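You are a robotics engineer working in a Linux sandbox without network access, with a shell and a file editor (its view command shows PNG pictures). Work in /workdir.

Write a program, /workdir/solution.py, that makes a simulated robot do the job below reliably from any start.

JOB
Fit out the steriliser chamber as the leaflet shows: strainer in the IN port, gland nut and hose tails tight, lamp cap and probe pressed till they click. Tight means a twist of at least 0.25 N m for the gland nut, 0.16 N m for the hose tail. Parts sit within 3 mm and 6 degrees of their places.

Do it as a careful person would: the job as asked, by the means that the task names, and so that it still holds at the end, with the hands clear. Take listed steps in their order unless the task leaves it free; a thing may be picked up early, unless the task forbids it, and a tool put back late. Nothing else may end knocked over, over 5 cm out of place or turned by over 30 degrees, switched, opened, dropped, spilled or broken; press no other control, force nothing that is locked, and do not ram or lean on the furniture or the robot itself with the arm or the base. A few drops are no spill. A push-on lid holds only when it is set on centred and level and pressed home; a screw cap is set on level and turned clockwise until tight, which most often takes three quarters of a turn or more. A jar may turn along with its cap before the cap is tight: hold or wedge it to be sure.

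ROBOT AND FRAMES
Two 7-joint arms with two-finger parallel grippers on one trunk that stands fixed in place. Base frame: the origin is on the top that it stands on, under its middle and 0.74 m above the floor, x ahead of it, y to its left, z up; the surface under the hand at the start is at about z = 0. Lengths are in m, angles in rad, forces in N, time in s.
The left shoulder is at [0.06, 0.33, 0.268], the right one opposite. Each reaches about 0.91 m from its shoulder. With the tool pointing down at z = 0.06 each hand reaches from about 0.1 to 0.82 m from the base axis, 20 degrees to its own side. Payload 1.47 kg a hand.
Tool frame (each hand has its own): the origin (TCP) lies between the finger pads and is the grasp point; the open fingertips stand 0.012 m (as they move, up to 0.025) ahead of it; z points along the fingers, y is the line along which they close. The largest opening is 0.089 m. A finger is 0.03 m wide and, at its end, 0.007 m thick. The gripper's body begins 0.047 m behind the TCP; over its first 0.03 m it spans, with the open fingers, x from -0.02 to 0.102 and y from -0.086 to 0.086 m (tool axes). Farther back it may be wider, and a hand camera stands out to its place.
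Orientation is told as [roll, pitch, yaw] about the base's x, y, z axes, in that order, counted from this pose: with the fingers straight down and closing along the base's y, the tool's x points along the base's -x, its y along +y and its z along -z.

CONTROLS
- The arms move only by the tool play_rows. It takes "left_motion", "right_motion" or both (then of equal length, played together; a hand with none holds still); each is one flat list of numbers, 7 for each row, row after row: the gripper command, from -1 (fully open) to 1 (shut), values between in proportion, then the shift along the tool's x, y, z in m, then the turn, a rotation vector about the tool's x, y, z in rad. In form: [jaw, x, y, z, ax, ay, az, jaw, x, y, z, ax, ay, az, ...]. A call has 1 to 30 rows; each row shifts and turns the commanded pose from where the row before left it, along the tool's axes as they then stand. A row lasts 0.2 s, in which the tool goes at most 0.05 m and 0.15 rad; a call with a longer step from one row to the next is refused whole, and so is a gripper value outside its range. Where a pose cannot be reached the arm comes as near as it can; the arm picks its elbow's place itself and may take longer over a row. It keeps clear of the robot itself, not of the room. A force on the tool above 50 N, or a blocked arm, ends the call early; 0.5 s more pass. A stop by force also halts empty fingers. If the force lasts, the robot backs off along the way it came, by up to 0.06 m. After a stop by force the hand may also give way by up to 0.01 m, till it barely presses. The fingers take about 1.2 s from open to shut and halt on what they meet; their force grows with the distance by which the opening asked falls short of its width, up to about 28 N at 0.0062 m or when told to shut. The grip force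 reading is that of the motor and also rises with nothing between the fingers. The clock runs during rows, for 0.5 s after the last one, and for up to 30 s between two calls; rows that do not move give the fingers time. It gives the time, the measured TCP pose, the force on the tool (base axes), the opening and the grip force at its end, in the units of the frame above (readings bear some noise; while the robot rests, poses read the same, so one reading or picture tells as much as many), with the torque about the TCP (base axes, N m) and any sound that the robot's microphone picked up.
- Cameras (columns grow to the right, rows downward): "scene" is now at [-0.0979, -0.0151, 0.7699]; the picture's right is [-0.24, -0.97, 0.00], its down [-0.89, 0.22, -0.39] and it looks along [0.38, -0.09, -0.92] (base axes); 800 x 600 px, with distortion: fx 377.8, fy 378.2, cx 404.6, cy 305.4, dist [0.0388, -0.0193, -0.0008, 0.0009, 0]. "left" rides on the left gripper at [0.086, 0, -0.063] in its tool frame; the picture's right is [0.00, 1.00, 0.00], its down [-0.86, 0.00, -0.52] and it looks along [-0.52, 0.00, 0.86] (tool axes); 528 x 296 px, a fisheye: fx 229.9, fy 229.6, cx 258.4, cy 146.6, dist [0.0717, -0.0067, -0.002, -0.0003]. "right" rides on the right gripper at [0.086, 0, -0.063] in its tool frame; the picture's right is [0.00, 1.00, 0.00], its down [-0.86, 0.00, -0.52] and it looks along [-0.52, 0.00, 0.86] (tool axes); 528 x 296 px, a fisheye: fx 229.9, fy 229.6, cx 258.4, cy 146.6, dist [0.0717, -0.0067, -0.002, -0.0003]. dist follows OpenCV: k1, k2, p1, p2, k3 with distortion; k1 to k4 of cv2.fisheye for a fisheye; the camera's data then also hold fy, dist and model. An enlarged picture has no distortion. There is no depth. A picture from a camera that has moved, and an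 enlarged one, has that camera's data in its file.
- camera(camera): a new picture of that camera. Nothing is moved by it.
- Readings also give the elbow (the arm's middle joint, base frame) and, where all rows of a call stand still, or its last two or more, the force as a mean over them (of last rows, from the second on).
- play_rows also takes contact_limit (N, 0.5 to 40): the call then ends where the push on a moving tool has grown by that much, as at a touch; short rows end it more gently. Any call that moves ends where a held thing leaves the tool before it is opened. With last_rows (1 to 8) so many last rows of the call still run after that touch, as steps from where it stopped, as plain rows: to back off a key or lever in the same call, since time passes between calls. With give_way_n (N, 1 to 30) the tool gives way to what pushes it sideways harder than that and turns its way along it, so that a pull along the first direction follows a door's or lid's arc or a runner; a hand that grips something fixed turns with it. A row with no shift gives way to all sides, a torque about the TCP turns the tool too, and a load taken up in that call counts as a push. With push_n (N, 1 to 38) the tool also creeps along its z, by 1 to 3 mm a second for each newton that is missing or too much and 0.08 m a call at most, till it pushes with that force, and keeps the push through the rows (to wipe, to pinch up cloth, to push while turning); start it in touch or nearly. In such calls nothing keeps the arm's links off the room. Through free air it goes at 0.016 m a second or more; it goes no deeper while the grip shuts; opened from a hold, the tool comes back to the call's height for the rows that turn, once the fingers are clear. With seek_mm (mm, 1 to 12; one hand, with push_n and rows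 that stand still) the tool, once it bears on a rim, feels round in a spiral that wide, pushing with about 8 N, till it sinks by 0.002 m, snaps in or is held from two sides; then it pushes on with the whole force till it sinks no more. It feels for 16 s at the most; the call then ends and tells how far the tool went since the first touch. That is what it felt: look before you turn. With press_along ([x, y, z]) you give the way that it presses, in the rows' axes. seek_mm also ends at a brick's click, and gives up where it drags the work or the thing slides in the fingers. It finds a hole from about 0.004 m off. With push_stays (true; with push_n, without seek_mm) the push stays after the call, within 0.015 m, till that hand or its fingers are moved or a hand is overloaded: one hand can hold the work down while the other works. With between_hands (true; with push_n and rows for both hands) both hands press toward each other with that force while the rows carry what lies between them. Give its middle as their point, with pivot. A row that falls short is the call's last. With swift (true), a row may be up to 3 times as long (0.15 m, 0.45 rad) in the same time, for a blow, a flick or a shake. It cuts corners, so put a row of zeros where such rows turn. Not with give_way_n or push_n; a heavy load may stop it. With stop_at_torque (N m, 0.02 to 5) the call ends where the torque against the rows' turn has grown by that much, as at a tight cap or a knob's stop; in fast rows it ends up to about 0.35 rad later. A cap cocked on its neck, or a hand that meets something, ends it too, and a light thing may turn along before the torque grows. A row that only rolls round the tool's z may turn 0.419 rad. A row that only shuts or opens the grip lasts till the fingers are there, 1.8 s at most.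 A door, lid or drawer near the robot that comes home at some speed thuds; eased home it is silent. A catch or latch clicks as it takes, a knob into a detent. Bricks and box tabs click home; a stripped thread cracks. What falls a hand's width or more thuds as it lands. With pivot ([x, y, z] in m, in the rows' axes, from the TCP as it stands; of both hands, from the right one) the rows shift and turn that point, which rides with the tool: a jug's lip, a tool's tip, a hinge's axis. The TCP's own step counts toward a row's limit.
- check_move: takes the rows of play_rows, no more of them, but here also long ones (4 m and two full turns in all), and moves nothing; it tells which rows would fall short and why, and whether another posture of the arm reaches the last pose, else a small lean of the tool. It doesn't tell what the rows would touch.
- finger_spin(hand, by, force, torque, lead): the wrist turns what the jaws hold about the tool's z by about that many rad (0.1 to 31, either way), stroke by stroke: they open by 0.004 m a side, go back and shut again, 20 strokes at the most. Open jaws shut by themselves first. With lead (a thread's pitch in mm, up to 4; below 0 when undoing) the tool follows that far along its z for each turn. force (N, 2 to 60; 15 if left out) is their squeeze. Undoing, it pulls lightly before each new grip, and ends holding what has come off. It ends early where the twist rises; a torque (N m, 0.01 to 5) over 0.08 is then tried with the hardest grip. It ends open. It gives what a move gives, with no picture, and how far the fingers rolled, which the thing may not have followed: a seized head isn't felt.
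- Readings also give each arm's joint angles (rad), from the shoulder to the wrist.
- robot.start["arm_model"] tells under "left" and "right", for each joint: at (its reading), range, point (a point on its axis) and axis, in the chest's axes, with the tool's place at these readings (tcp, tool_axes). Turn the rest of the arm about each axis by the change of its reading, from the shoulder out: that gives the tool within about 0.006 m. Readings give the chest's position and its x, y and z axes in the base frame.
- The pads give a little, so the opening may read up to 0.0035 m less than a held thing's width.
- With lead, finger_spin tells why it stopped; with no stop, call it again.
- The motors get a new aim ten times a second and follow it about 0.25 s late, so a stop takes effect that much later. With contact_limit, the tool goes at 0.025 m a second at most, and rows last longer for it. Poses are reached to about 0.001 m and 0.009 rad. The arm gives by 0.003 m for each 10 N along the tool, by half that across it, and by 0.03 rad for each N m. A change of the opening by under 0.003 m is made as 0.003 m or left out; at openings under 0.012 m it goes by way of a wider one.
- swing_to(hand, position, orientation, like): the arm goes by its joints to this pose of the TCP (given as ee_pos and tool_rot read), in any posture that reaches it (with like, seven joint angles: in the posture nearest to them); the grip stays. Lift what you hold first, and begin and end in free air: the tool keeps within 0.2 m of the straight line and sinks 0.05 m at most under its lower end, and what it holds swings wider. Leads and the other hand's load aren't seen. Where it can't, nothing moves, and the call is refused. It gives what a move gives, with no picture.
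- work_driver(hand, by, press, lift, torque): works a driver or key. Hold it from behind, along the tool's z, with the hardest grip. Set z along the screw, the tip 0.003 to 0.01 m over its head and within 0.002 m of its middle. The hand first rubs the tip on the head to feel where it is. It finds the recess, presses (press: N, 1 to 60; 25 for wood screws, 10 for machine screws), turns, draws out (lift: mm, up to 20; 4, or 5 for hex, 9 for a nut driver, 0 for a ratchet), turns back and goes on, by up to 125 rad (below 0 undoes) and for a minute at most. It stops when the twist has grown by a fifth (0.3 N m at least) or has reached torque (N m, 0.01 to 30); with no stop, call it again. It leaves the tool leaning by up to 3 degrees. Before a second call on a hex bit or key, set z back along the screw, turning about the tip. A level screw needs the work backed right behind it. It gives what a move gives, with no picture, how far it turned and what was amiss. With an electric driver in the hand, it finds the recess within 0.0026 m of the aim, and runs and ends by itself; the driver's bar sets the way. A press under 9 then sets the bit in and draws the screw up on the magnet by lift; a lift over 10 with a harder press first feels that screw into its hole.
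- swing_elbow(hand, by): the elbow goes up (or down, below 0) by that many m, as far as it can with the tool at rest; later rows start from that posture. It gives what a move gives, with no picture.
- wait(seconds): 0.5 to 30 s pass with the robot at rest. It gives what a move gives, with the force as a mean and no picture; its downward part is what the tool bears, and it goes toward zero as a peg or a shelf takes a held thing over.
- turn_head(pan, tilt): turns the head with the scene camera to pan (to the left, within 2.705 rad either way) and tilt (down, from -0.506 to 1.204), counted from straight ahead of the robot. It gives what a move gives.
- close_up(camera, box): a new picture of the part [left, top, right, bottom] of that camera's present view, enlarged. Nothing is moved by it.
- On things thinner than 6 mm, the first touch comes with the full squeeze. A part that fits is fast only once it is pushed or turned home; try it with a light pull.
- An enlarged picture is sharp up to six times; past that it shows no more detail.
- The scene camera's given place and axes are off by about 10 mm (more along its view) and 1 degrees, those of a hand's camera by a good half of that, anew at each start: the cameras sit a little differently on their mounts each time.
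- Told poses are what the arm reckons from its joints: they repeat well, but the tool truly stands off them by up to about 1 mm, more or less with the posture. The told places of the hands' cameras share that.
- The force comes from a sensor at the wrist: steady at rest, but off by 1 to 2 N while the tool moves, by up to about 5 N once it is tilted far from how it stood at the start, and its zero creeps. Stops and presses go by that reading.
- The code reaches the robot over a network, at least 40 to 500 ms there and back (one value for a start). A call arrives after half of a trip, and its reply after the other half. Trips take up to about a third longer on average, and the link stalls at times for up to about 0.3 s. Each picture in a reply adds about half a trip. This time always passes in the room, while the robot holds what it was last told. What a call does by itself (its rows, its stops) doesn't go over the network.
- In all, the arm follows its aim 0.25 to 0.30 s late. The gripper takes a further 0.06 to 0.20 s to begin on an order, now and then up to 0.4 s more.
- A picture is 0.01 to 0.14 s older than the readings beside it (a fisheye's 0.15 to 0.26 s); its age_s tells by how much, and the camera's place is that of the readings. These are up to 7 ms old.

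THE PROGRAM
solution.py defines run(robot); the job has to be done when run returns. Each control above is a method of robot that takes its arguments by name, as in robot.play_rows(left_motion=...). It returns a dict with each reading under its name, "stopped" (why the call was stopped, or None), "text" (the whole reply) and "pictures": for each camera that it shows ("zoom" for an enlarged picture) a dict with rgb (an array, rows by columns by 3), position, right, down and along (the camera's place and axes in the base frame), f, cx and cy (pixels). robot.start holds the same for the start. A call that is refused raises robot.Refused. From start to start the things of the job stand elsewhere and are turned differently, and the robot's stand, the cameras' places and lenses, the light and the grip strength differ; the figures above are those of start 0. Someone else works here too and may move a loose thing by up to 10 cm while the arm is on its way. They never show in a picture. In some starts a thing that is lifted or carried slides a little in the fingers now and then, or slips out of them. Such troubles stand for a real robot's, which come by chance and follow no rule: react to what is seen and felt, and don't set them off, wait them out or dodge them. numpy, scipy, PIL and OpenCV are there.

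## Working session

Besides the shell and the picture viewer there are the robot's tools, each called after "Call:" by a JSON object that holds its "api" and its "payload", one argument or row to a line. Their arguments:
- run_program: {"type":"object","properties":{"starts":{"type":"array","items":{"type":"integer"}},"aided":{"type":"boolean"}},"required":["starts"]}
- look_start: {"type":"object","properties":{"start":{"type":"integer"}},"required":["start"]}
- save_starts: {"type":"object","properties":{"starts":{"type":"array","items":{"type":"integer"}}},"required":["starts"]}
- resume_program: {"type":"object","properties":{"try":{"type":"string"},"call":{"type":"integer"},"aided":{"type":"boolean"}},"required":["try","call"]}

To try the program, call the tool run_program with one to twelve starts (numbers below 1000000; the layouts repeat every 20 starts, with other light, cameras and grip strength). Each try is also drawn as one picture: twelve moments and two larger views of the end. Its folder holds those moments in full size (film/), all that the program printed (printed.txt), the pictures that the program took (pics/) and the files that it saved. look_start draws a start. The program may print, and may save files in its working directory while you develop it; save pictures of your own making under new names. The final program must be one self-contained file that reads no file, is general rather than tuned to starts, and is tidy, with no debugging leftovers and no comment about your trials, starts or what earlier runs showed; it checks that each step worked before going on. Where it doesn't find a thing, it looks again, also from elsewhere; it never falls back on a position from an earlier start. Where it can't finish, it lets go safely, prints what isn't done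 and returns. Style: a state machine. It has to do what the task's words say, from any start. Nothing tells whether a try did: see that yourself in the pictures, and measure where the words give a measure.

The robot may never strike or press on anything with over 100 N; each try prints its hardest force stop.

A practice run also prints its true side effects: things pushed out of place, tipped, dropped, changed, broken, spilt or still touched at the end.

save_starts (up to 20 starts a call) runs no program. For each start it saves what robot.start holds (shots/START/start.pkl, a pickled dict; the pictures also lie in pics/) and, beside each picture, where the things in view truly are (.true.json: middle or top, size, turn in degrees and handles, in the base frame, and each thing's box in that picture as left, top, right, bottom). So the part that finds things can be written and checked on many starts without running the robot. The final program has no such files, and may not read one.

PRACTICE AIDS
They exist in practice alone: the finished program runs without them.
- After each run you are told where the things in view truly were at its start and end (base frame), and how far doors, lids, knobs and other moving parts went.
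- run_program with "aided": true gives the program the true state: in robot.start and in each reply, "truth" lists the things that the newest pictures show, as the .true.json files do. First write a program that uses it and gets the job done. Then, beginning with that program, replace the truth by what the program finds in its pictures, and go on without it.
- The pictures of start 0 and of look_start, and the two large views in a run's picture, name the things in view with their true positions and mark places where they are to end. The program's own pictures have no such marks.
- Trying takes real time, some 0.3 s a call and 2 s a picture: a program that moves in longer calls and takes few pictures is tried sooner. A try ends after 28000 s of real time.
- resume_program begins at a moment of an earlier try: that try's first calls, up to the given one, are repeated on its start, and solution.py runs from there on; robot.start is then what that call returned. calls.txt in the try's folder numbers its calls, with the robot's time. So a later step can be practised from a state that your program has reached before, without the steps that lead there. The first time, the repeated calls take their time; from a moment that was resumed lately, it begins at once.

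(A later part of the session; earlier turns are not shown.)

```bash
cd /workdir && ls && wc -l src/*.py && cat src/h_plan.py
```

```text
dev
last.sh
lg.sh
lg2.sh
mk.sh
pics
runs
shots
solution.py
src
st.sh
start0
    83 src/a_geom.py
    58 src/b_kin.py
   150 src/c_shapes.py
   202 src/d_models.py
   226 src/e_vision.py
   203 src/f_rig.py
   197 src/g_world.py
   207 src/h_plan.py
   247 src/i_eyes.py
   191 src/j_scout.py
   299 src/k_hands.py
   211 src/l_job.py
  2274 total


# ---------------------------------------------------------------- choosing grips

SPINS = np.arange(24) * np.pi / 12
LEANING_TILTS = (0, -0.2, -0.35, -0.5, -0.62, 0.2, 0.35, 0.5)
TURNING_TILTS = (-1.02, 1.02, 0.56, -0.56, 0.72, -0.72, 1.12)
ACROSS_TILTS = tuple(side * (LEVEL + lean) for lean in (0, -0.25, 0.25, -0.5, 0.5) for side in (1, -1))
ENDWISE = (np.pi, -np.pi)       # in place of a tilt: a lying part is gripped by its two ends


def grasp_frame(kind, frame, tilt, past_axis):
    """The tool's pose in the frame of a part that rests like the given one, leaning from its axis by the tilt.

    On a lying part, the deeper corner of the pads reaches so far past its axis."""
    if tilt in ENDWISE:
        return pose([fingertip(kind.height) - past_axis, 0, kind.height / 2], about_y(-LEVEL) @ about_z(tilt / 2))
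    rotation, tip = tool_rotation(0, tilt), fingertip(kind.width)
    if past_axis:
        point = vec(0, 0, tip - (past_axis - 0.0152 * abs(math.cos(tilt))) / abs(math.sin(tilt)))
        along = np.linspace(-0.03, 0.03, 121)
        on_pad = point + along[:, None] * rotation[2]
        touching = (np.abs(on_pad[:, 0]) < 0.014) & (on_pad[:, 2] < tip)
        height = np.mean(kind.zone) - along[touching].mean()
    else:
        point = vec(-(0.012 if kind is SEAL else 0.008) * np.clip(tilt / 0.3, -1, 1), 0, tip)
        height = kind.tip if frame[2, 2] > 0 else kind.height - kind.zone[1] + 0.004
    if abs(tilt) < 1.3:
        corners = (np.array([[-0.0152, 0, tip], [0.0152, 0, tip]]) - point) @ rotation[2]
        height = max(height, 0.002 - corners.min())
    grasp = pose(UP * height - rotation @ point, rotation)
    return pose(UP * kind.height, FINGERS_DOWN) @ grasp if frame[2, 2] < -0.7 else grasp


def grips_on(frames, grasp):
    """The tool's poses for a grasp on a part at each of the frames, turned about the part's axis."""
    if abs(frames[0, 2, 2]) > 0.7:
        spins = SPINS
    else:
        spins = vec(0, -0.25, 0.25) + (0 if grasp[0, 2] < 0 else np.pi)
    return (frames[:, None] @ pose(np.zeros(3), about_z(spins)) @ grasp).reshape(-1, 4, 4)


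@dataclass
class Reach:
    """A pose to work at, and the pose and posture above it that it is reached from."""
    cost: float
    tool: np.ndarray
    above: np.ndarray
    joints: np.ndarray


@dataclass
class Target:
    """Poses that a part may be put at, from how far above, and whether they lie in the chamber."""
    frames: np.ndarray
    rise: float
    fits: bool = False


@dataclass
class Plan:
    cost: float
    arm: Arm
    grasp: np.ndarray
    opening: float
    take: Reach
    put: Reach
    target: Target


class Planner:
    def __init__(self, world):
        self.world = world
        self.shunned = []       # (arm, pose, extra cost) where something went wrong

    def obstacles(self, arm, without):
        other = self.world.rig.other(arm)
        return self.world.things(without) + self.world.arm_solids(other, self.world.parking(other)[1])

    def best(self, arm, tools, opening, rise=None, without=None, after=None):
        """The cheapest of the poses, or None; it is reached from so far above, or else along the fingers."""
        solids = self.obstacles(arm, without)
        ways = UP * 0.015 - 0.06 * tools[:, :3, 2] if rise is None else np.tile(UP * rise, (len(tools), 1))
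        low, margin = arm.chain.solve(tools)
        high, high_margin = arm.chain.solve(shifted(tools, ways), low)
        margin = np.minimum(margin, high_margin)
        costs = np.where(margin > 0.03, 3 * np.maximum(0.4 - margin, 0), np.inf) + length(tools[:, :3, 3] - arm.chain.shoulder)
        costs += 0.12 * np.abs(high - (arm.joints if after is None else after)).max(1)
        for who, frame, extra in self.shunned:
            if who is arm:
                near = length(tools[:, :3, 3] - frame[:3, 3]) < 0.03
                costs[near & (length(rotvec_of(tools[:, :3, :3] @ frame[:3, :3].T)) < 0.4)] += extra
        for share in (0, 0.4, 1):
            good = np.isfinite(costs)
            if not good.any():
                return None
            tips, rest, links = self.world.clearance(arm, shifted(tools, ways * share)[good],
                                                     (low + share * (high - low))[good], opening, solids)
            crowded = 100 * np.maximum(0.008 - tips, 0) + 60 * np.maximum(0.02 - rest, 0) + 20 * np.maximum(0.03 - links, 0)
            costs[good] += np.where((tips > 0.0008) & (rest > 0.004) & (links > 0), crowded / (1 + 3 * share), np.inf)
        i = costs.argmin()
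        return Reach(costs[i], tools[i], shifted(tools[i], ways[i]), high[i]) if np.isfinite(costs[i]) else None

    @staticmethod
    def lift_for(part):
        """A part that stands in a hole has to come straight up."""
        return 0.075 if part.upright and part.frame[2, 3] > 0.003 else None

    def takes(self, part, frames, tilts):
        """Ways to take the part where it stands or lies: (extra cost, arm, grasp, opening, reach)."""
        kind = part.kind
        deep = None if abs(frames[0, 2, 2]) > 0.7 else min(kind.radius - 0.002, 0.013)
        choices = [(deep, 0.02, 0), (deep, 0.008, 0.6)] + ([(0.0055, 0.02, 1), (0.0055, 0.008, 1.6)] if deep else [])
        for arm in self.world.rig.arms:
            for rank, tilt in enumerate(tilts):
                for past_axis, play, worry in choices:
                    grasp = grasp_frame(kind, frames[0], tilt, past_axis)
                    opening = kind.span(grasp) + play
                    take = self.best(arm, grips_on(frames, grasp), opening, self.lift_for(part), part)
                    if take:
                        yield worry + 0.1 * rank, arm, grasp, opening, take
                        break

    def put(self, arm, part, grasp, target, after=None):
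        return self.best(arm, grips_on(target.frames, grasp), part.kind.span(grasp) + 0.008, target.rise, part, after)

    def transfer(self, part, target, tilts):
        """The best way to take the part and put it at the target, or None."""
        plans = []
        for worry, arm, grasp, opening, take in self.takes(part, part.frame[None], tilts):
            put = self.put(arm, part, grasp, target, take.joints)
            if put:
                plans.append(Plan(worry + take.cost + put.cost, arm, grasp, opening, take, put, target))
        for plan in sorted(plans, key=lambda plan: plan.cost):
            arm, over_part = plan.arm, (plan.take.above, plan.take.joints)
            solids, load = self.obstacles(arm, part), load_cloud(part.kind, inverse(plan.grasp))
            span = part.kind.span(plan.grasp)
            if (self.world.route(arm, self.world.parking(arm), over_part, plan.opening, solids)
                    and self.world.route(arm, over_part, (plan.put.above, plan.put.joints), span, solids, load)):
                return plan
        return None

    def free_spots(self, part, count):
        """Open places on the table, those near the part first."""
        spots = grid(np.arange(0.14, 0.5, 0.02), np.arange(-0.56, 0.44, 0.02), [0.0])
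        spots = spots[np.min([length(spots[:, :2] - arm.chain.shoulder[:2]) for arm in self.world.rig.arms], 0) > 0.25]
        room = np.min([solid.distance(spots + UP * z) for solid in self.world.things(part) for z in (0.01, 0.08)], 0)
        if len(self.world.foreign):
            room = np.minimum(room, 0.02 + KDTree(self.world.foreign).query(spots)[0])
        room -= max(part.kind.height / 2 - 0.025, 0)
        costs = length(spots - part.middle) + 6 * np.maximum(0.12 - room, 0) + np.where(room < 0.05, np.inf, 0)
        chosen = []
        while len(chosen) < count and np.isfinite(costs.min()):
            chosen.append(spots[costs.argmin()])
            costs[length(spots - chosen[-1]) < 0.07] = np.inf
        return chosen

    def fitting(self, part, step):
        """Straight into the chamber; a leaning hand may have to let a long part slide the last of its way."""
        if part.inverted or (part.kind.stands and not part.upright):
            return None
        tilts = TURNING_TILTS if not part.upright else (0,) if part.kind.stands else LEANING_TILTS
        for short in (0, 0.012) if step.entry - step.deep > 0.05 else (0,):
            seat = self.world.chamber @ pose([*step.place, step.deep + short])
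            plan = self.transfer(part, Target(seat[None], step.entry - seat[2, 3] + 0.014, True), tilts)
            if plan:
                return plan
        return None

    def standing_up(self, part):
        """Upright onto an open place."""
        spots = self.free_spots(part, 3) if part.kind.stands and not part.inverted else []
        return spots and self.transfer(part, Target(pose(spots), 0.05), LEANING_TILTS if part.upright else TURNING_TILTS)

    def laying_out(self, part):
        """Lying onto an open place, turned so that a leaning hand can take it."""
        goals = []
        for spot in [] if part.upright else self.free_spots(part, 3):
            frames = np.array([part.kind.resting(spot, LEVEL, bearing) for bearing in SPINS[::2]])
            goals += [part.kind.settled(take.tool @ inverse(grasp))
                      for worry, _, grasp, _, take in self.takes(part, frames, TURNING_TILTS[:2]) if worry + take.cost < 1.6]
        tilts = TURNING_TILTS if part.inverted else ACROSS_TILTS + ENDWISE * (part.kind.height < 0.06)
        return goals and self.transfer(part, Target(np.array(goals), 0.05), tilts)

    def plan(self, part, step=None):
        """Into the chamber if that is easily done and a step is given, else first to a better place."""
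        best, limit = None, np.inf
        ways = [lambda: step and self.fitting(part, step), lambda: self.standing_up(part), lambda: self.laying_out(part)]
        for way in ways:
            plan = way()
            if plan and plan.cost < limit:
                best, limit = plan, plan.cost - 1.2
            if best and (best.cost < 3 or part.moves > 1):
                break
        return best

    def hemmed_in(self, part):
        """Whether the parts that go in before this one would leave no easy way to take it."""
        first = [step.kind for step in STEPS].index(part.kind)
        built = [solid for step in STEPS[:first] for solid in placed(step.kind.solids, seat_of(step, self.world.chamber))]
        scenery, self.world.scenery = self.world.scenery, self.world.scenery + built
        try:
            tilts = LEANING_TILTS if part.upright else TURNING_TILTS + ACROSS_TILTS
            return not any(worry + take.cost < 3 for worry, _, _, _, take in self.takes(part, part.frame[None], tilts))
        finally:
            self.world.scenery = scenery
```

```bash
cd /workdir && cat src/a_geom.py src/c_shapes.py src/d_models.py
```

```text
"""Fit out the steriliser chamber as its leaflet shows."""
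import copy
import enum
import functools
import math
from dataclasses import dataclass, field

import cv2
import numpy as np
from scipy import ndimage
from scipy.sparse.csgraph import dijkstra
from scipy.spatial import KDTree
from scipy.spatial.transform import Rotation

HANDS = ("left", "right")
SIDE = {"left": 1.0, "right": -1.0}
UP = np.array([0.0, 0.0, 1.0])
FINGERS_DOWN = np.diag([-1.0, 1.0, -1.0])


# ---------------------------------------------------------------- geometry

def vec(*values):
    return np.array(values, float)


def length(v):
    return np.linalg.norm(v, axis=-1)


def unit(v):
    return v / (length(v)[..., None] + 1e-12)


def wrap(angle):
    return (angle + np.pi) % (2 * np.pi) - np.pi


def turn(rotvec):
    return Rotation.from_rotvec(rotvec).as_matrix()


def rotvec_of(matrix):
    return Rotation.from_matrix(matrix).as_rotvec()


def about_z(angle):
    return turn(np.multiply.outer(angle, UP))


def about_y(angle):
    return turn(np.multiply.outer(angle, vec(0, 1, 0)))


def pose(position, rotation=None):
    """A 4 x 4 pose, or a stack of them."""
    rotation = np.eye(3) if rotation is None else np.asarray(rotation)
    position = np.asarray(position, float)
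    out = np.zeros(np.broadcast_shapes(position.shape[:-1], rotation.shape[:-2]) + (4, 4))
    out[..., :3, :3], out[..., :3, 3], out[..., 3, 3] = rotation, position, 1.0
    return out


def shifted(frame, offset):
    """The pose moved by an offset in base axes."""
    return pose(frame[..., :3, 3] + offset, frame[..., :3, :3])


def apply(frame, points):
    return points @ np.swapaxes(frame[..., :3, :3], -1, -2) + frame[..., None, :3, 3]


def inverse(frame):
    return np.linalg.inv(frame)


def tool_rotation(yaw, tilt=0.0):
    """Fingers down and closing level; the camera lies opposite the yaw, raised by the tilt."""
    return about_z(yaw) @ about_y(tilt) @ FINGERS_DOWN


def grid(*axes):
    return np.stack(np.meshgrid(*axes, indexing="ij"), -1).reshape(-1, len(axes))


# ---------------------------------------------------------------- shapes

@dataclass
class Box:
    frame: np.ndarray
    half: np.ndarray
    opaque = True

    def at(self, frame):
        return Box(frame @ self.frame, self.half)

    def local(self, points):
        return (points - self.frame[:3, 3]) @ self.frame[:3, :3]

    def distance(self, points):
        over = np.abs(self.local(points)) - self.half
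        return length(np.maximum(over, 0)) + np.minimum(over.max(-1), 0)

    def blocks(self, points, ways, first, last):
        """Which rays from the points run through it, between the first and the last distance."""
        ends = (vec(-1, 1)[:, None, None] * (self.half - 0.0002) - self.local(points)) / (ways @ self.frame[:3, :3] + 1e-12)
        return np.maximum(ends.min(0).max(1), first) < np.minimum(ends.max(0).min(1), last)

    def edges(self, eye, spacing):
        """Points on the edges and the edges' directions there."""
        points, tangents = [], []
        for axis in range(3):
            count = int(2 * self.half[axis] / spacing) + 1
            spans = [vec(-h, h) for h in self.half]
            spans[axis] = ((np.arange(count) + 0.5) / count * 2 - 1) * self.half[axis]
            points.append(grid(*spans))
            tangents.append(np.tile(np.eye(3)[axis], (4 * count, 1)))
        return apply(self.frame, np.vstack(points)), np.vstack(tangents) @ self.frame[:3, :3].T

    def skin(self, spacing):
        """Points all over the surface."""
        points = grid(*[np.linspace(-h, h, int(np.ceil(2 * h / spacing)) + 1) for h in self.half])
        return apply(self.frame, points[(np.abs(points) > self.half - 1e-6).any(1)])


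@dataclass
class Round:
    """A body of revolution about its z axis; outside and bore are rows of (height, radius)."""
    frame: np.ndarray
    outside: np.ndarray
    bore: np.ndarray
    opaque: bool = True

    @property
    def half(self):
        return vec(self.outside[:, 1].max(), self.outside[:, 1].max(), self.outside[-1, 0])

    def at(self, frame):
        return Round(frame @ self.frame, self.outside, self.bore, self.opaque)

    def local(self, points):
        points = (points - self.frame[:3, 3]) @ self.frame[:3, :3]
        return np.hypot(points[..., 0], points[..., 1]), points[..., 2]

    def distance(self, points):
        radius, height = self.local(points)
        out, over = radius - self.half[0], np.abs(height) - self.half[2]
        return np.hypot(np.maximum(out, 0), np.maximum(over, 0)) + np.minimum(np.maximum(out, over), 0)

    def blocks(self, points, ways, first, last):
        """Which rays from the points run through it, between the first and the last distance."""
        steps = first[:, None] + np.outer(np.maximum(last - first, 0), np.linspace(0, 1, 40) ** 1.5)
        radius, height = self.local(points[:, None] + steps[..., None] * ways[:, None])
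        inside = (np.abs(height) < self.half[2] - 0.0002) & (radius < np.interp(height, *self.outside.T) - 0.0002)
        if len(self.bore):
            inside &= radius > np.interp(height, *self.bore.T, left=-1, right=-1) + 0.0002
        return inside.any(1)

    def edges(self, eye, spacing):
        """Points on the rims and on the outline seen from the eye, and their directions."""
        eye = (eye - self.frame[:3, 3]) @ self.frame[:3, :3]
        points, tangents = [], []
        for height, radius in np.vstack([self.outside, self.bore]):
            angle = np.linspace(0, 2 * np.pi, int(2 * np.pi * radius / spacing) + 4, endpoint=False)
            points.append(np.c_[radius * np.cos(angle), radius * np.sin(angle), np.full(len(angle), height)])
            tangents.append(np.c_[-np.sin(angle), np.cos(angle), 0 * angle])
        for (z0, r0), (z1, r1) in zip(self.outside[:-1], self.outside[1:]):
            grazing = (r0 + (r1 - r0) * (eye[2] - z0) / (z1 - z0)) / (math.hypot(eye[0], eye[1]) + 1e-9)
            if abs(grazing) < 1:
                count = int((z1 - z0) / spacing) + 1
                share = (np.arange(count)[:, None] + 0.5) / count
                for angle in math.atan2(eye[1], eye[0]) + vec(-1, 1) * math.acos(grazing):
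                    low, high = (vec(r * math.cos(angle), r * math.sin(angle), z) for z, r in ((z0, r0), (z1, r1)))
                    points.append(low + share * (high - low))
                    tangents.append(np.tile(unit(high - low), (count, 1)))
        return apply(self.frame, np.vstack(points)), np.vstack(tangents) @ self.frame[:3, :3].T

    def skin(self, spacing):
        """Points all over the outer surface."""
        heights = np.linspace(-self.half[2], self.half[2], int(2 * self.half[2] / spacing) + 2)
        height, angle = grid(heights, np.arange(12) * np.pi / 6).T
        radius = np.interp(height, *self.outside.T)
        return apply(self.frame, np.c_[radius * np.cos(angle), radius * np.sin(angle), height])


def box(x, y, z):
    """A box from its spans in mm."""
    spans = np.array([x, y, z], float) / 1000
    return Box(pose(spans.mean(1)), np.abs(spans[:, 1] - spans[:, 0]) / 2)


def lathe(outside, bore=(), at=(0, 0), opaque=True):
    """An upright body of revolution from (height, radius) pairs in mm."""
    middle = vec((outside[0][0] + outside[-1][0]) / 2, 0)
    rows = [(np.reshape(pairs, (-1, 2)) - middle) / 1000 for pairs in (outside, bore)]
    return Round(pose(vec(*at, middle[0]) / 1000), *rows, opaque)


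def rod(start, end, radius):
    """A cylinder between two points, in m."""
    along = np.subtract(end, start)
    half = length(along) / 2
    return Round(pose(start + along / 2, frame_along(along)), np.array([[-half, radius], [half, radius]]), np.zeros((0, 2)))


def frame_along(axis):
    """The least turn that lays z along the axis."""
    normal = np.cross(UP, unit(axis))
    if length(normal) < 1e-9:
        return np.eye(3) if axis[2] > 0 else FINGERS_DOWN
    return turn(unit(normal) * math.acos(unit(axis)[2]))


def placed(solids, frame):
    return [solid.at(frame) for solid in solids]


def hidden(points, eye, solids):
    """Which points lie behind one of the solids, seen from the eye."""
    ways = eye - points
    far, ways = length(ways), unit(ways)
    covered = np.zeros(len(points), bool)
    for solid in solids:
        if not solid.opaque:
            continue
        size = length(solid.half)
        towards = solid.frame[:3, 3] - points
        nearest = (towards * ways).sum(1)
        near = ~covered & (length(towards - nearest[:, None] * ways) < size) & (nearest > -size) & (nearest < far + size)
        if near.any():
            covered[near] = solid.blocks(points[near], ways[near], np.maximum(nearest[near] - size, 0.0006),
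                                         np.minimum(nearest[near] + size, far[near] - 0.005))
    return covered


# ---------------------------------------------------------------- the robot's and the job's things

FULL_OPENING = 0.0888
CAMERA_TILT = math.radians(31.1)
CAMERA_MOUNT = pose([0.086, 0, -0.063], about_y(-CAMERA_TILT) @ about_z(np.pi / 2))


def fingertip(opening):
    """How far the fingertips stand ahead of the TCP; they swing on 55 mm links."""
    return math.sqrt(0.055 ** 2 - (opening / 2 - 0.008935) ** 2) - 0.030039


def finger_solids(opening):
    """Pad, plate and rib of both fingers."""
    half, tip = 500 * opening + 0.1, 1000 * fingertip(opening) - 0.2
    return [box((-wide, wide), (side * (half + inner), side * (half + outer)), (tip - 50, tip - short))
            for side in (-1, 1)
            for wide, inner, outer, short in ((14, 0, 1.8, 0.8), (15.2, 1.8, 7, 0), (8, 7, 14, 11.7))]


def hand_solids(opening):
    """Knuckles, body and wrist."""
    half, tip = 500 * opening, 1000 * fingertip(opening)
    wide = max(half + 44, 62)
    return [*(box((-15, 15), (side * (half + 3), side * (half + 32)), (tip - 60, tip - 37)) for side in (-1, 1)),
            box((-14, 14), (-wide, wide), (-72, -28)), box((-22, 22), (-52, 52), (-85, -47)),
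            box((-37, 37), (-52, 52), (-155, -80)), box((-57, -33), (-22, 22), (-122, -82)),
            lathe([(-190, 40), (-155, 40)])]


CAMERA_SOLIDS = [box((74, 110), (-15, 15), (-104, -60)), box((35, 80), (-15, 15), (-130, -92))]
ARM_FOOT = [lathe([(0, 65), (12, 65)]), lathe([(12, 50), (150, 50)]), lathe([(150, 90), (330, 90)]),
            box((-115, -40), (-30, 30), (0, 60))]
MAST = [lathe([(0, 53), (52, 53)]), lathe([(52, 42), (85, 42)]), box((-95, 73), (-31, 31), (82, 102)),
        rod(vec(0, 0, 0.1), vec(-0.2, 0, 0.75), 0.027)]

NECK, IN_PORT, OUT_PORT, PROBE_PORT = (0, 0), (0, 0.080), (0, -0.080), (-0.058, 0)


def threaded_port(y, foot, top):
    return [lathe([(foot, 11.1), (top - 11.6, 11.1)], at=(0, y)),
            lathe([(top - 11.6, 9.9), (top, 9.6)], [(top - 30, 6.7), (top - 0.7, 6.7), (top, 7.5)], at=(0, y))]


CHAMBER = [box((-85, 50), (-115, 115), (0, 9)), lathe([(9, 32.4), (13, 32.4)]), lathe([(13, 24.9), (93, 24.9)]),
           lathe([(93, 16.5), (105, 16.3)], [(60, 11.75), (103.9, 11.75), (105, 13)]),
           *threaded_port(80, 9, 56), *threaded_port(-80, 49, 90),
           lathe([(9, 8.9), (55, 8.9)], [(20, 3.6), (53.6, 3.6), (55, 5)], at=(-58, 0)),
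           rod(vec(0, 0.02, 0.020), vec(0, 0.075, 0.020), 0.007), rod(vec(0, -0.02, 0.060), vec(0, -0.075, 0.060), 0.007),
           rod(vec(-0.02, 0, 0.0285), vec(-0.055, 0, 0.0285), 0.0035)]
LEAFLET = [Box(pose([-0.019, 0, 0.1315], about_y(0.52)), vec(0.002, 0.21, 0.1525))]
BLOCK = [box((-100, 100), (-28, 28), (0, 28))]
CARTON = [box((-75, 75), (-65, 65), (0, 115))]
LEVEL = np.pi / 2

# Colours are ranges of red against blue, of green against both, and of brightness, told from the chamber's white plate.
MAT = ((-0.5, -0.18), (-0.04, 0.03), (-2.0, -0.1))
BROWN = ((0.4, 0.75), (0.0, 0.1), (-1.4, -0.3))
CLEAR = ((-0.35, 0.4), (-0.03, 0.07), (-1.2, -0.3))
RED = ((0.7, 1.4), (-0.7, -0.42), (-2.0, -0.4))
BLUE = ((-1.45, -0.78), (-0.07, 0.08), (-2.0, -0.3))
PURPLE = ((-0.25, 0.1), (-0.16, -0.08), (-1.0, -0.1))
BLACK = ((-0.05, 0.04), (-0.03, 0.02), (-2.4, -0.85))
GREEN = ((-0.45, -0.15), (0.14, 0.6), (-2.0, -0.5))
GREY = ((-0.15, -0.085), (-0.03, 0.0), (-1.5, -0.5))
YELLOW = ((0.75, 1.8), (0.27, 0.7), (-1.3, 0.0))


@dataclass(eq=False)
class Kind:
    """A kind of part. Its frame lies under its middle as it stands in the chamber, with z up."""
    name: str
    colour: tuple
    solids: list
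    width: float        # across the place where it is gripped
    zone: tuple         # heights between which it may be gripped
    tip: float          # height of the fingertips in a grip from above
    leans: tuple        # angles from upright at which it can come to rest
    stands: bool = True
    squeeze: float = 0.009
    hole: float = 0.0   # how far from the middle of the block its hole lies

    @property
    def height(self):
        return max(solid.frame[2, 3] + solid.half[2] for solid in self.solids)

    @property
    def radius(self):
        return max(solid.half[0] for solid in self.solids)

    def core(self):
        """Points within its coloured body; a thin pin is bare metal."""
        return np.vstack([solid.frame[:3, 3] * 0.15 + solid.skin(0.005) * 0.85 for solid in self.solids if solid.half[0] > 0.003])

    def span(self, grasp):
        """Its width between the pads, with the tool at this pose in its frame."""
        return self.height if abs(grasp[2, 1]) > 0.7 else self.width

    def lowest(self, frame):
        """The height of its lowest point at a pose."""
        heights, radii = np.vstack([solid.outside + [solid.frame[2, 3], 0] for solid in self.solids]).T
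        return frame[2, 3] + (heights * frame[2, 2] - radii * length(frame[2, :2])).min()

    def middle(self, frame):
        return frame[..., :3, 3] + frame[..., :3, 2] * self.height / 2

    def resting(self, place, lean=0.0, bearing=0.0):
        """Its pose on a level surface, with its middle over the place and its top leaning toward the bearing."""
        bearing = bearing if math.sin(lean) > 0.1 else 0.0
        frame = pose(place, about_z(bearing) @ about_y(lean) @ about_z(np.pi)) @ pose(-UP * self.height / 2)
        return shifted(frame, UP * (place[2] - self.lowest(frame)))

    def rests(self, place, leans=None, bearings=None):
        """Its poses of rest over the place; by default all of them."""
        if bearings is None:
            bearings = np.linspace(0, 2 * np.pi, max(24, int(self.height / 0.003)), endpoint=False)
        return [self.resting(place, lean, bearing) for lean in leans or self.leans
                for bearing in (bearings if math.sin(lean) > 0.1 else [0])]

    def settled(self, frame, floor=0.0):
        """The pose of rest that is nearest to the frame."""
        lean, bearing = attitude(frame)
        return self.resting([*self.middle(frame)[:2], floor], min(self.leans, key=lambda rest: abs(rest - lean)), bearing)


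def attitude(frame):
    """How far the frame's z leans from upright, and toward which bearing."""
    return math.atan2(length(frame[:2, 2]), frame[2, 2]), math.atan2(frame[1, 2], frame[0, 2])


SLEEVE = Kind("quartz sleeve", CLEAR, [lathe([(0, 9.5), (2, 11), (100, 11)], [(100, 9)], opaque=False)],
              0.022, (0.08, 0.1), 0.0895, (0, LEVEL), stands=False, hole=0.075)
SEAL = Kind("sleeve seal", RED, [lathe([(0, 16.5), (8, 16.5)], [(0, 11.3), (7, 11.3), (8, 12.3)])],
            0.033, (0, 0.008), 0.002, (0,), squeeze=0.013)
NUT = Kind("gland nut", BLUE, [lathe([(0, 24.6), (20, 24.6), (22, 23.8)], [(0, 11.6), (21.3, 11.6), (22, 12.4)])],
           0.050, (0, 0.022), 0.004, (0, LEVEL, np.pi))
LAMP = Kind("purple lamp", PURPLE, [lathe([(0, 7.5), (119, 7.5)])], 0.015, (0.1, 0.119), 0.105, (0, LEVEL),
            stands=False, hole=0.020)
CAP = Kind("lamp cap", BLACK, [lathe([(0, 14), (27.5, 14), (31, 10)], [(0, 11.3), (12, 11.3)])], 0.028, (0.002, 0.027), 0.008, (0, LEVEL, np.pi))
STRAINER = Kind("inlet strainer", GREEN, [lathe([(0, 5), (1, 6), (5, 6), (27, 6), (31, 6), (32, 5)])], 0.012, (0.018, 0.032), 0.021, (0, LEVEL))
TAIL = Kind("hose tail", GREY, [lathe([(0, 16), (19, 16)], [(0, 10.5), (12, 10.5)]), lathe([(19, 15.3), (23.5, 5.8)]),
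                                lathe([(23.5, 6), (39.6, 6.35), (46, 5.4)], [(30, 4.45), (46, 4.45)])],
            0.032, (0, 0.019), 0.003, (0, LEVEL, 1.945))
PROBE = Kind("temperature probe", YELLOW, [lathe([(0, 1.7), (2, 2.95), (21, 2.95)]), lathe([(21, 9.4), (41.2, 9.4), (45, 7)])],
             0.019, (0.022, 0.043), 0.028, (LEVEL, 1.25, np.pi), stands=False)


@dataclass
class Step:
    """One step of the leaflet; the heights are those of the part's foot."""
    name: str
    kind: Kind
    place: tuple        # in the chamber's frame
    entry: float        # where it first meets the chamber
    inside: float       # below this it is past the rim
    deep: float         # how far the fingers take it
    home: float         # where it ends
    press: bool = False
    torque: float = 0.0
    pitch: float = 0.0


STEPS = [Step("quartz sleeve in the neck", SLEEVE, NECK, 0.105, 0.095, 0.018, 0.018),
         Step("seal over the sleeve", SEAL, NECK, 0.118, 0.118, 0.112, 0.105),
         Step("gland nut tight", NUT, NECK, 0.118, 0.1045, 0.097, 0.097, torque=0.37, pitch=0.002),
         Step("lamp in the sleeve", LAMP, NECK, 0.119, 0.105, 0.022, 0.022),
         Step("lamp cap clicked on", CAP, NECK, 0.141, 0.132, 0.118, 0.118, press=True),
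         Step("strainer in the IN port", STRAINER, IN_PORT, 0.056, 0.048, 0.0365, 0.034),
         Step("hose tail tight on IN", TAIL, IN_PORT, 0.066, 0.0545, 0.048, 0.048, torque=0.26, pitch=0.0015),
         Step("hose tail tight on OUT", TAIL, OUT_PORT, 0.090, 0.0885, 0.082, 0.082, torque=0.26, pitch=0.0015),
         Step("probe clicked in", PROBE, PROBE_PORT, 0.055, 0.051, 0.038, 0.034, press=True)]


def seat_of(step, chamber):
    return chamber @ pose([*step.place, step.home])


@dataclass(eq=False)
class Part:
    kind: Kind
    frame: np.ndarray = None
    fitted: bool = False
    moves: int = 0      # how often it was set down on the table

    @property
    def upright(self):
        return self.frame[2, 2] > 0.7

    @property
    def inverted(self):
        return self.frame[2, 2] < -0.7

    @property
    def in_block(self):
        return self.upright and self.kind.hole > 0

    @property
    def middle(self):
        return self.kind.middle(self.frame)
```

```bash
cd /workdir && cat src/f_rig.py src/g_world.py
```

```text
# ---------------------------------------------------------------- the robot

class Setback(Exception):
    """Something did not work; the step may be tried again."""


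class Unreachable(Setback):
    """The arm did not get where it was sent."""


class OutOfTime(Exception):
    """The job has taken far longer than it should."""


class Rig:
    """The robot with its latest readings."""

    def __init__(self, robot):
        self.robot = robot
        self.readings = dict(robot.start)
        self.settled = True
        self.clicks = 0
        self.deadline = 3000.0              # by the robot's clock
        self.calibration = Calibration()    # of the scene camera
        self.overview = None
        self.arms = [Arm(self, hand) for hand in HANDS]

    def call(self, control, **arguments):
        if self.readings["time"] > self.deadline:
            raise OutOfTime
        reply = getattr(self.robot, control)(**arguments)
        self.readings.update(reply)
        self.clicks += any(sound in str(reply.get("heard")) for sound in ("snap", "click"))
        if control in ("play_rows", "swing_to", "turn_head"):
            self.settled = False
        return reply

    def settle(self):
        if not self.settled:
            self.call("wait", seconds=0.5)
            self.settled = True

    def picture(self, camera, region=None):
        self.settle()
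        if region is None:
            return self.call("camera", camera=camera)["pictures"][camera]
        return self.call("close_up", camera=camera, box=region)["pictures"]["zoom"]

    def look(self, points=None, margin=0.0):
        """A picture from the scene camera, enlarged round the points if there are any."""
        region = None
        if points is not None:
            region = region_round(View(self.overview, told_pose(self.overview), self.calibration), np.atleast_2d(points), margin)
        picture = self.picture("scene", region)
        if region is None:
            self.overview = picture
        return View(picture, told_pose(picture), self.calibration)

    def other(self, arm):
        return self.arms[arm is self.arms[0]]


def region_round(view, points, margin):
    """The part of a view that holds the points with a margin in m round them, or None."""
    pixels = view.project(points)
    if not view.shows(pixels.mean(0), 4):
        return None
    border = margin * view.focal[0] / length(points - view.eye).min()
    half = max((np.ptp(pixels, axis=0) / 2 + border).max(), view.size[0] / 20)
    middle = (pixels.min(0) + pixels.max(0)) / 2
    return [int(v) for v in (*np.maximum(middle - half, 0), *np.minimum(middle + half, view.size))]


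class Arm:
    """One arm with its hand, its camera and the pose that it was last told to take."""

    def __init__(self, rig, hand):
        self.rig, self.hand = rig, hand
        self.chain = Chain(hand, rig.readings)
        self.lens = rig.readings["pictures"][hand]
        self.calibration = Calibration()
        self.chamber = None     # the chamber's pose as this arm reckons it
        self.aim = self.tool
        self.opening = FULL_OPENING
        self.part = None        # what it holds
        self.hold = None        # that part's pose in the tool frame

    def reading(self, name):
        return np.array(self.rig.readings[f"{self.hand}_{name}"], float)

    @property
    def tool(self):
        return pose(self.reading("ee_pos"), Rotation.from_euler("xyz", self.reading("tool_rot")).as_matrix() @ FINGERS_DOWN)

    @property
    def joints(self):
        return self.reading("joint angles")

    @property
    def width(self):
        return float(self.reading("grip_width"))

    @property
    def force(self):
        return self.reading("contact_force")

    @property
    def twist(self):
        """The torque with which a thing resists being turned clockwise, seen from above."""
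        return float(self.reading("wrist_torque")[2])

    @property
    def holding(self):
        """Whether its part is still between the fingers; the soft seal shows only in their force."""
        if self.part.kind is SEAL:
            return self.reading("finger_force") > 1
        return self.width > self.part.kind.span(inverse(self.hold)) - 0.004

    def rows_to(self, goal, step, angle):
        """Rows that lead straight from the present aim to the goal."""
        shift = goal[:3, 3] - self.aim[:3, 3]
        rotvec = rotvec_of(self.aim[:3, :3].T @ goal[:3, :3])
        count = int(max(length(shift) / step, length(rotvec) / angle)) + 1
        return [np.r_[shift / count @ self.aim[:3, :3] @ turn(rotvec * i / count), rotvec / count] for i in range(count)]

    def motion(self, rows):
        jaw = float(np.clip(1 - 2 * self.opening / FULL_OPENING, -1, 1))
        return {f"{self.hand}_motion": [float(value) for row in rows for value in (jaw, *row)]}

    def play(self, rows, **options):
        """Plays the rows; returns why they were stopped, or None."""
        for first in range(0, len(rows), 30):
            stopped = self.rig.call("play_rows", **self.motion(rows[first:first + 30]), **options)["stopped"]
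            if stopped:
                return stopped
        return None

    def glide(self, goal, step=0.03, angle=0.12, **options):
        """Goes straight to the goal; returns why it was stopped short of it, or None."""
        begin = self.aim
        stopped = self.play(self.rows_to(goal, step, angle), **options)
        self.aim = goal
        if stopped and "measured" in stopped:
            self.aim = self.tool
        elif stopped:
            way = np.r_[goal[:3, 3] - begin[:3, 3], 0.05 * rotvec_of(goal[:3, :3] @ begin[:3, :3].T)]
            gone = np.r_[self.tool[:3, 3] - begin[:3, 3], 0.05 * rotvec_of(self.tool[:3, :3] @ begin[:3, :3].T)]
            way *= gone @ way / (way @ way + 1e-12)
            self.aim = pose(begin[:3, 3] + way[:3], turn(way[3:] / 0.05) @ begin[:3, :3])
        if not same_pose(self.aim, self.tool, 0.002 + 0.0008 * length(self.force), 0.04):
            self.aim = self.tool
        return stopped

    def move(self, goal, **options):
        """Goes straight to the goal through free air."""
        for _ in range(2):
            stopped = self.glide(goal, **options)
            if stopped:
                raise Setback(f"the {self.hand} hand {stopped}")
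            if self.aim is goal:
                return
        if not same_pose(goal, self.tool, 0.005, 0.06):
            raise Unreachable(f"the {self.hand} hand fell short")

    def can_glide(self, goal):
        reply = self.rig.call("check_move", **self.motion(self.rows_to(goal, 0.04, 0.4)))
        return "short by" not in reply["text"]

    def swing(self, goal, joints):
        orientation = Rotation.from_matrix(goal[:3, :3] @ FINGERS_DOWN).as_euler("xyz")
        try:
            stopped = self.rig.call("swing_to", hand=self.hand, position=goal[:3, 3].tolist(),
                                    orientation=orientation.tolist(), like=joints.tolist())["stopped"]
        except self.rig.robot.Refused as refusal:
            raise Unreachable(f"the {self.hand} arm cannot swing there: {refusal}")
        self.aim = goal
        if stopped or not same_pose(goal, self.tool, 0.01, 0.06):
            self.aim = self.tool
            raise (Setback if stopped else Unreachable)(f"the {self.hand} arm's swing fell short: {stopped}")

    def grip(self, opening):
        opening = float(np.clip(opening, 0, FULL_OPENING))
        if abs(opening - self.opening) > 0.001:
            self.opening = opening
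            self.play([np.zeros(6)])

    def look(self, points=None, margin=0.0):
        """A picture from the hand's camera, enlarged round the points if there are any."""
        region = None
        if points is not None:
            region = region_round(View(self.lens, self.aim @ CAMERA_MOUNT, self.calibration), np.atleast_2d(points), margin)
        picture = self.rig.picture(self.hand, region)
        tool = pose(self.tool[:3, 3], (told_pose(picture) @ inverse(CAMERA_MOUNT))[:3, :3])
        view = View(picture, tool @ CAMERA_MOUNT, self.calibration)
        view.tool = tool
        view.blockers = placed(finger_solids(self.width) + hand_solids(self.width)[:4], tool)
        return view


def same_pose(a, b, distance, angle):
    return length(a[:3, 3] - b[:3, 3]) < distance and length(rotvec_of(a[:3, :3] @ b[:3, :3].T)) < angle


# ---------------------------------------------------------------- the table and the ways across it

LINK_RADII = (0.07, 0.07, 0.06, 0.05)
# Points of the hand, each with the distance that the robot keeps between it and the axis of the arm's foot.
HAND_POINTS = np.array([[0, 0, 0, 0.112], [0, 0, -0.1, 0.125], [0, 0, -0.2, 0.165], [0.092, 0, -0.08, 0.095],
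                        [0, 0.06, -0.05, 0.095], [0, -0.06, -0.05, 0.095]])


@functools.cache
def hand_cloud(millimetres):
    """Points on the fingertips, and on the rest of the hand."""
    opening = millimetres / 1000
    tips = np.vstack([solid.skin(0.005) for solid in finger_solids(opening)])
    rest = np.vstack([solid.skin(0.014) for solid in hand_solids(opening) + CAMERA_SOLIDS])
    return tips[tips[:, 2] > -0.01], rest


def load_cloud(kind, hold):
    return apply(hold, np.vstack([solid.skin(0.008) for solid in kind.solids]))


def nearest(points, solids):
    """For each set of points, the least distance to any of the solids, told up to 0.03 m."""
    middles = points.mean(1)
    reach = length(points - middles[:, None]).max(1) + 0.03
    gaps = np.full(len(points), 0.03)
    for solid in solids:
        near = solid.distance(middles) < reach
        if near.any():
            gaps[near] = np.minimum(gaps[near], solid.distance(points[near]).min(1))
    return gaps


class World:
    """Where things are, as far as they have been seen."""

    def __init__(self, rig):
        self.rig = rig
        self.chamber = self.leaflet = self.block = None
        self.scenery = []
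        self.foreign = np.zeros((0, 3))     # places where there is no bare mat
        self.dropped = set()                # kinds of part that have left the fingers on the way
        self.parts = [Part(step.kind) for step in STEPS]
        self.stand = MAST + [s for arm in rig.arms for s in placed(ARM_FOOT, pose(arm.chain.shoulder * [1, 1, 0]))]

    def things(self, without=None):
        """All that stands on the table, but for one part."""
        solids = self.stand + self.scenery
        for shape, frame in [(CHAMBER, self.chamber), (LEAFLET, self.leaflet), (BLOCK, self.block),
                             *((part.kind.solids, part.frame) for part in self.parts if part is not without)]:
            if frame is not None:
                solids += placed(shape, frame)
        return solids

    def upright_things(self):
        """The fixed things that a loose part cannot lie on."""
        fitted = [solid for part in self.parts if part.fitted for solid in placed(part.kind.solids, part.frame)]
        return self.stand + self.scenery + placed(LEAFLET, self.leaflet) + placed(CHAMBER[1:], self.chamber) + fitted

    def floor(self, spot):
        """The height of the surface at a spot: that of the chamber's plate, of the block or of the table."""
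        for solid, frame in ((CHAMBER[0], self.chamber), (BLOCK[0], self.block)):
            if frame is not None and solid.at(frame).distance(vec(*spot[:2], solid.half[2])) < 0:
                return 2 * solid.half[2]
        return 0.0

    @staticmethod
    def arm_solids(arm, joints):
        tools, points, _ = arm.chain.forward(joints)
        corners = points[0, [1, 2, 3, 4, 6]]
        links = [rod(a - unit(b - a) * 0.04, b + unit(b - a) * 0.04, radius)
                 for a, b, radius in zip(corners[:-1], corners[1:], LINK_RADII)]
        return links + placed([box((-60, 112), (-90, 90), (-160, 25))], tools[0])

    def leeway(self, arm, corners, tools):
        """How much farther the arm stays from the other's shoulder and from its own foot than the robot demands."""
        corners = np.concatenate([corners[:, 2:], tools[:, None, :3, 3]], 1)
        points = np.linspace(corners[:, :-1], corners[:, 1:], 6, axis=1).reshape(len(tools), -1, 1, 3)
        shoulder = self.rig.other(arm).chain.shoulder
        across = length(points - np.linspace(shoulder, shoulder * [0.3, 0.8, 1] + UP * 0.18, 4)).min((1, 2)) - 0.205
        hand = apply(tools, HAND_POINTS[:, :3])
        demanded = HAND_POINTS[:, 3] - 0.014 * np.clip((0.053 - hand[..., 2]) / 0.025, 0, 1)
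        foot = (length(hand[..., :2] - arm.chain.shoulder[:2]) - demanded).min(1)
        return np.minimum(np.minimum(across, foot), 0.03)

    def clearance(self, arm, tools, joints, opening, solids, load=None):
        """The room left round the fingertips, round the rest of the hand and round the links."""
        tips, rest = hand_cloud(round(1000 * opening))
        tips, rest = apply(tools, tips if load is None else np.vstack([tips, load])), apply(tools, rest)
        corners = arm.chain.forward(joints)[1][:, [1, 2, 3, 4, 6]]
        others = [s for s in solids if length(s.frame[:2, 3] - arm.chain.shoulder[:2]) > 0.09]
        links = self.leeway(arm, corners, tools)
        for i, radius in enumerate(LINK_RADII):
            points = np.linspace(corners[:, i], corners[:, i + 1], 8, axis=1)
            gaps = [solid.distance(points).min(1) for solid in others] + [points[..., 2].min(1)]
            links = np.minimum(links, np.min(gaps, 0) - radius)
        return (np.where(tips[..., 2].min(1) > 0.0003, nearest(tips, solids), -1),
                np.minimum(nearest(rest, solids), rest[..., 2].min(1)), links)

    def route(self, arm, begin, end, opening, solids, load=None, barred=()):
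        """The quickest chain of (pose, posture) from begin to end that keeps well clear of the solids, or None."""

        def room(postures):
            tools = arm.chain.forward(postures)[0]
            return np.min(self.clearance(arm, tools, postures, opening, solids, load), 0)

        def free(first, last):
            postures = np.linspace(first, last, int(np.abs(last - first).max() / 0.05) + 3)
            gaps = room(postures)
            places = arm.chain.forward(postures)[0][:, :3, 3]
            from_ends = length(places[:, None] - places[[0, -1]])
            return (gaps >= np.minimum((gaps[[0, -1]] - 0.002 + 0.15 * from_ends).min(1), 0.018)).all()

        stops = [begin, end, *self.waypoints(arm, begin, end)]
        postures = np.array([posture for _, posture in stops])
        times = np.abs(postures[:, None] - postures).max(2) + 1.2
        times[2:][room(postures[2:]) < 0.015] = np.inf
        for leg in barred:
            times[np.ix_(*[np.abs(postures - posture).max(1) < 0.2 for posture in leg])] = np.inf
        tested = set()
        while True:
            total, before = dijkstra(times, indices=0, return_predecessors=True)
            if np.isinf(total[1]):
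                return None
            path = [1]
            while path[0]:
                path.insert(0, before[path[0]])
            for leg in zip(path[:-1], path[1:]):
                if leg not in tested and not free(*postures[list(leg)]):
                    times[leg] = np.inf
                    break
                tested.add(leg)
            else:
                return [stops[i] for i in path[1:]]

    @staticmethod
    def waypoints(arm, begin, end):
        """Poses above both ends of a journey, and postures with the hand drawn in."""
        stops = []
        for frame, posture in (begin, end):
            frames = shifted(frame, np.outer([0.04, 0.1, 0.18, 0.28], UP))
            solutions, margins = arm.chain.solve(frames, posture)
            stops += [stop for *stop, margin in zip(frames, solutions, margins) if margin > 0.02]
        for share in (0, 0.5, 1):
            between = begin[1] + share * (end[1] - begin[1])
            for lean, elbow, wrist in ((-0.45, 2.3, 1.3), (-0.1, 1.7, 1.54)):
                posture = vec(between[0], lean, 0, elbow, 0, wrist, between[6])
                stops.append((arm.chain.forward(posture)[0][0], posture))
        return stops

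    def travel(self, arm, goal, joints):
        """Takes the arm to the goal by a free route, and by another where the robot refuses that."""
        other, barred = self.rig.other(arm), []
        solids = self.things(arm.part) + self.arm_solids(other, other.joints)
        load = arm.part and load_cloud(arm.part.kind, arm.hold)
        while len(barred) < 3:
            stops = self.route(arm, (arm.aim, arm.joints), (goal, joints), max(arm.opening, arm.width), solids, load, barred)
            if not stops:
                break
            try:
                for frame, posture in stops:
                    self.go(arm, frame, posture)
                return
            except Unreachable:
                barred.append((arm.joints, posture))
        raise Unreachable(f"no free way for the {arm.hand} arm")

    def go(self, arm, frame, posture):
        if np.abs(posture - arm.joints).max() < 0.7 and length((frame - arm.aim)[:2, 3]) < 0.015 and arm.can_glide(frame):
            arm.move(frame)
            return
        for leg in self.legs(arm, arm.joints, posture)[:-1]:
            arm.swing(arm.chain.forward(leg)[0][0], leg)
        arm.swing(frame, posture)

    def legs(self, arm, first, last):
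        """Cuts a swing that would bow far from the straight line, so that it runs as foreseen."""
        places = arm.chain.forward(np.linspace(first, last, 21))[0][:, :3, 3]
        bow = length(places - np.linspace(places[0], places[-1], 21)).max()
        if bow < 0.15 and places[:, 2].min() > places[[0, -1], 2].min() - 0.035:
            return [last]
        return self.legs(arm, first, (first + last) / 2) + self.legs(arm, (first + last) / 2, last)

    @staticmethod
    def parking(arm):
        """Out to the arm's own side, with its camera on the table round its foot."""
        bearing = arm.chain.side * 1.05
        frame = pose(arm.chain.shoulder + [0.36 * math.cos(bearing), 0.36 * math.sin(bearing), 0.05],
                     tool_rotation(bearing + np.pi))
        return frame, arm.chain.solve(frame)[0][0]

    def park(self, arm):
        frame, joints = self.parking(arm)
        if not same_pose(arm.aim, frame, 0.01, 0.1):
            self.travel(arm, frame, joints)
```

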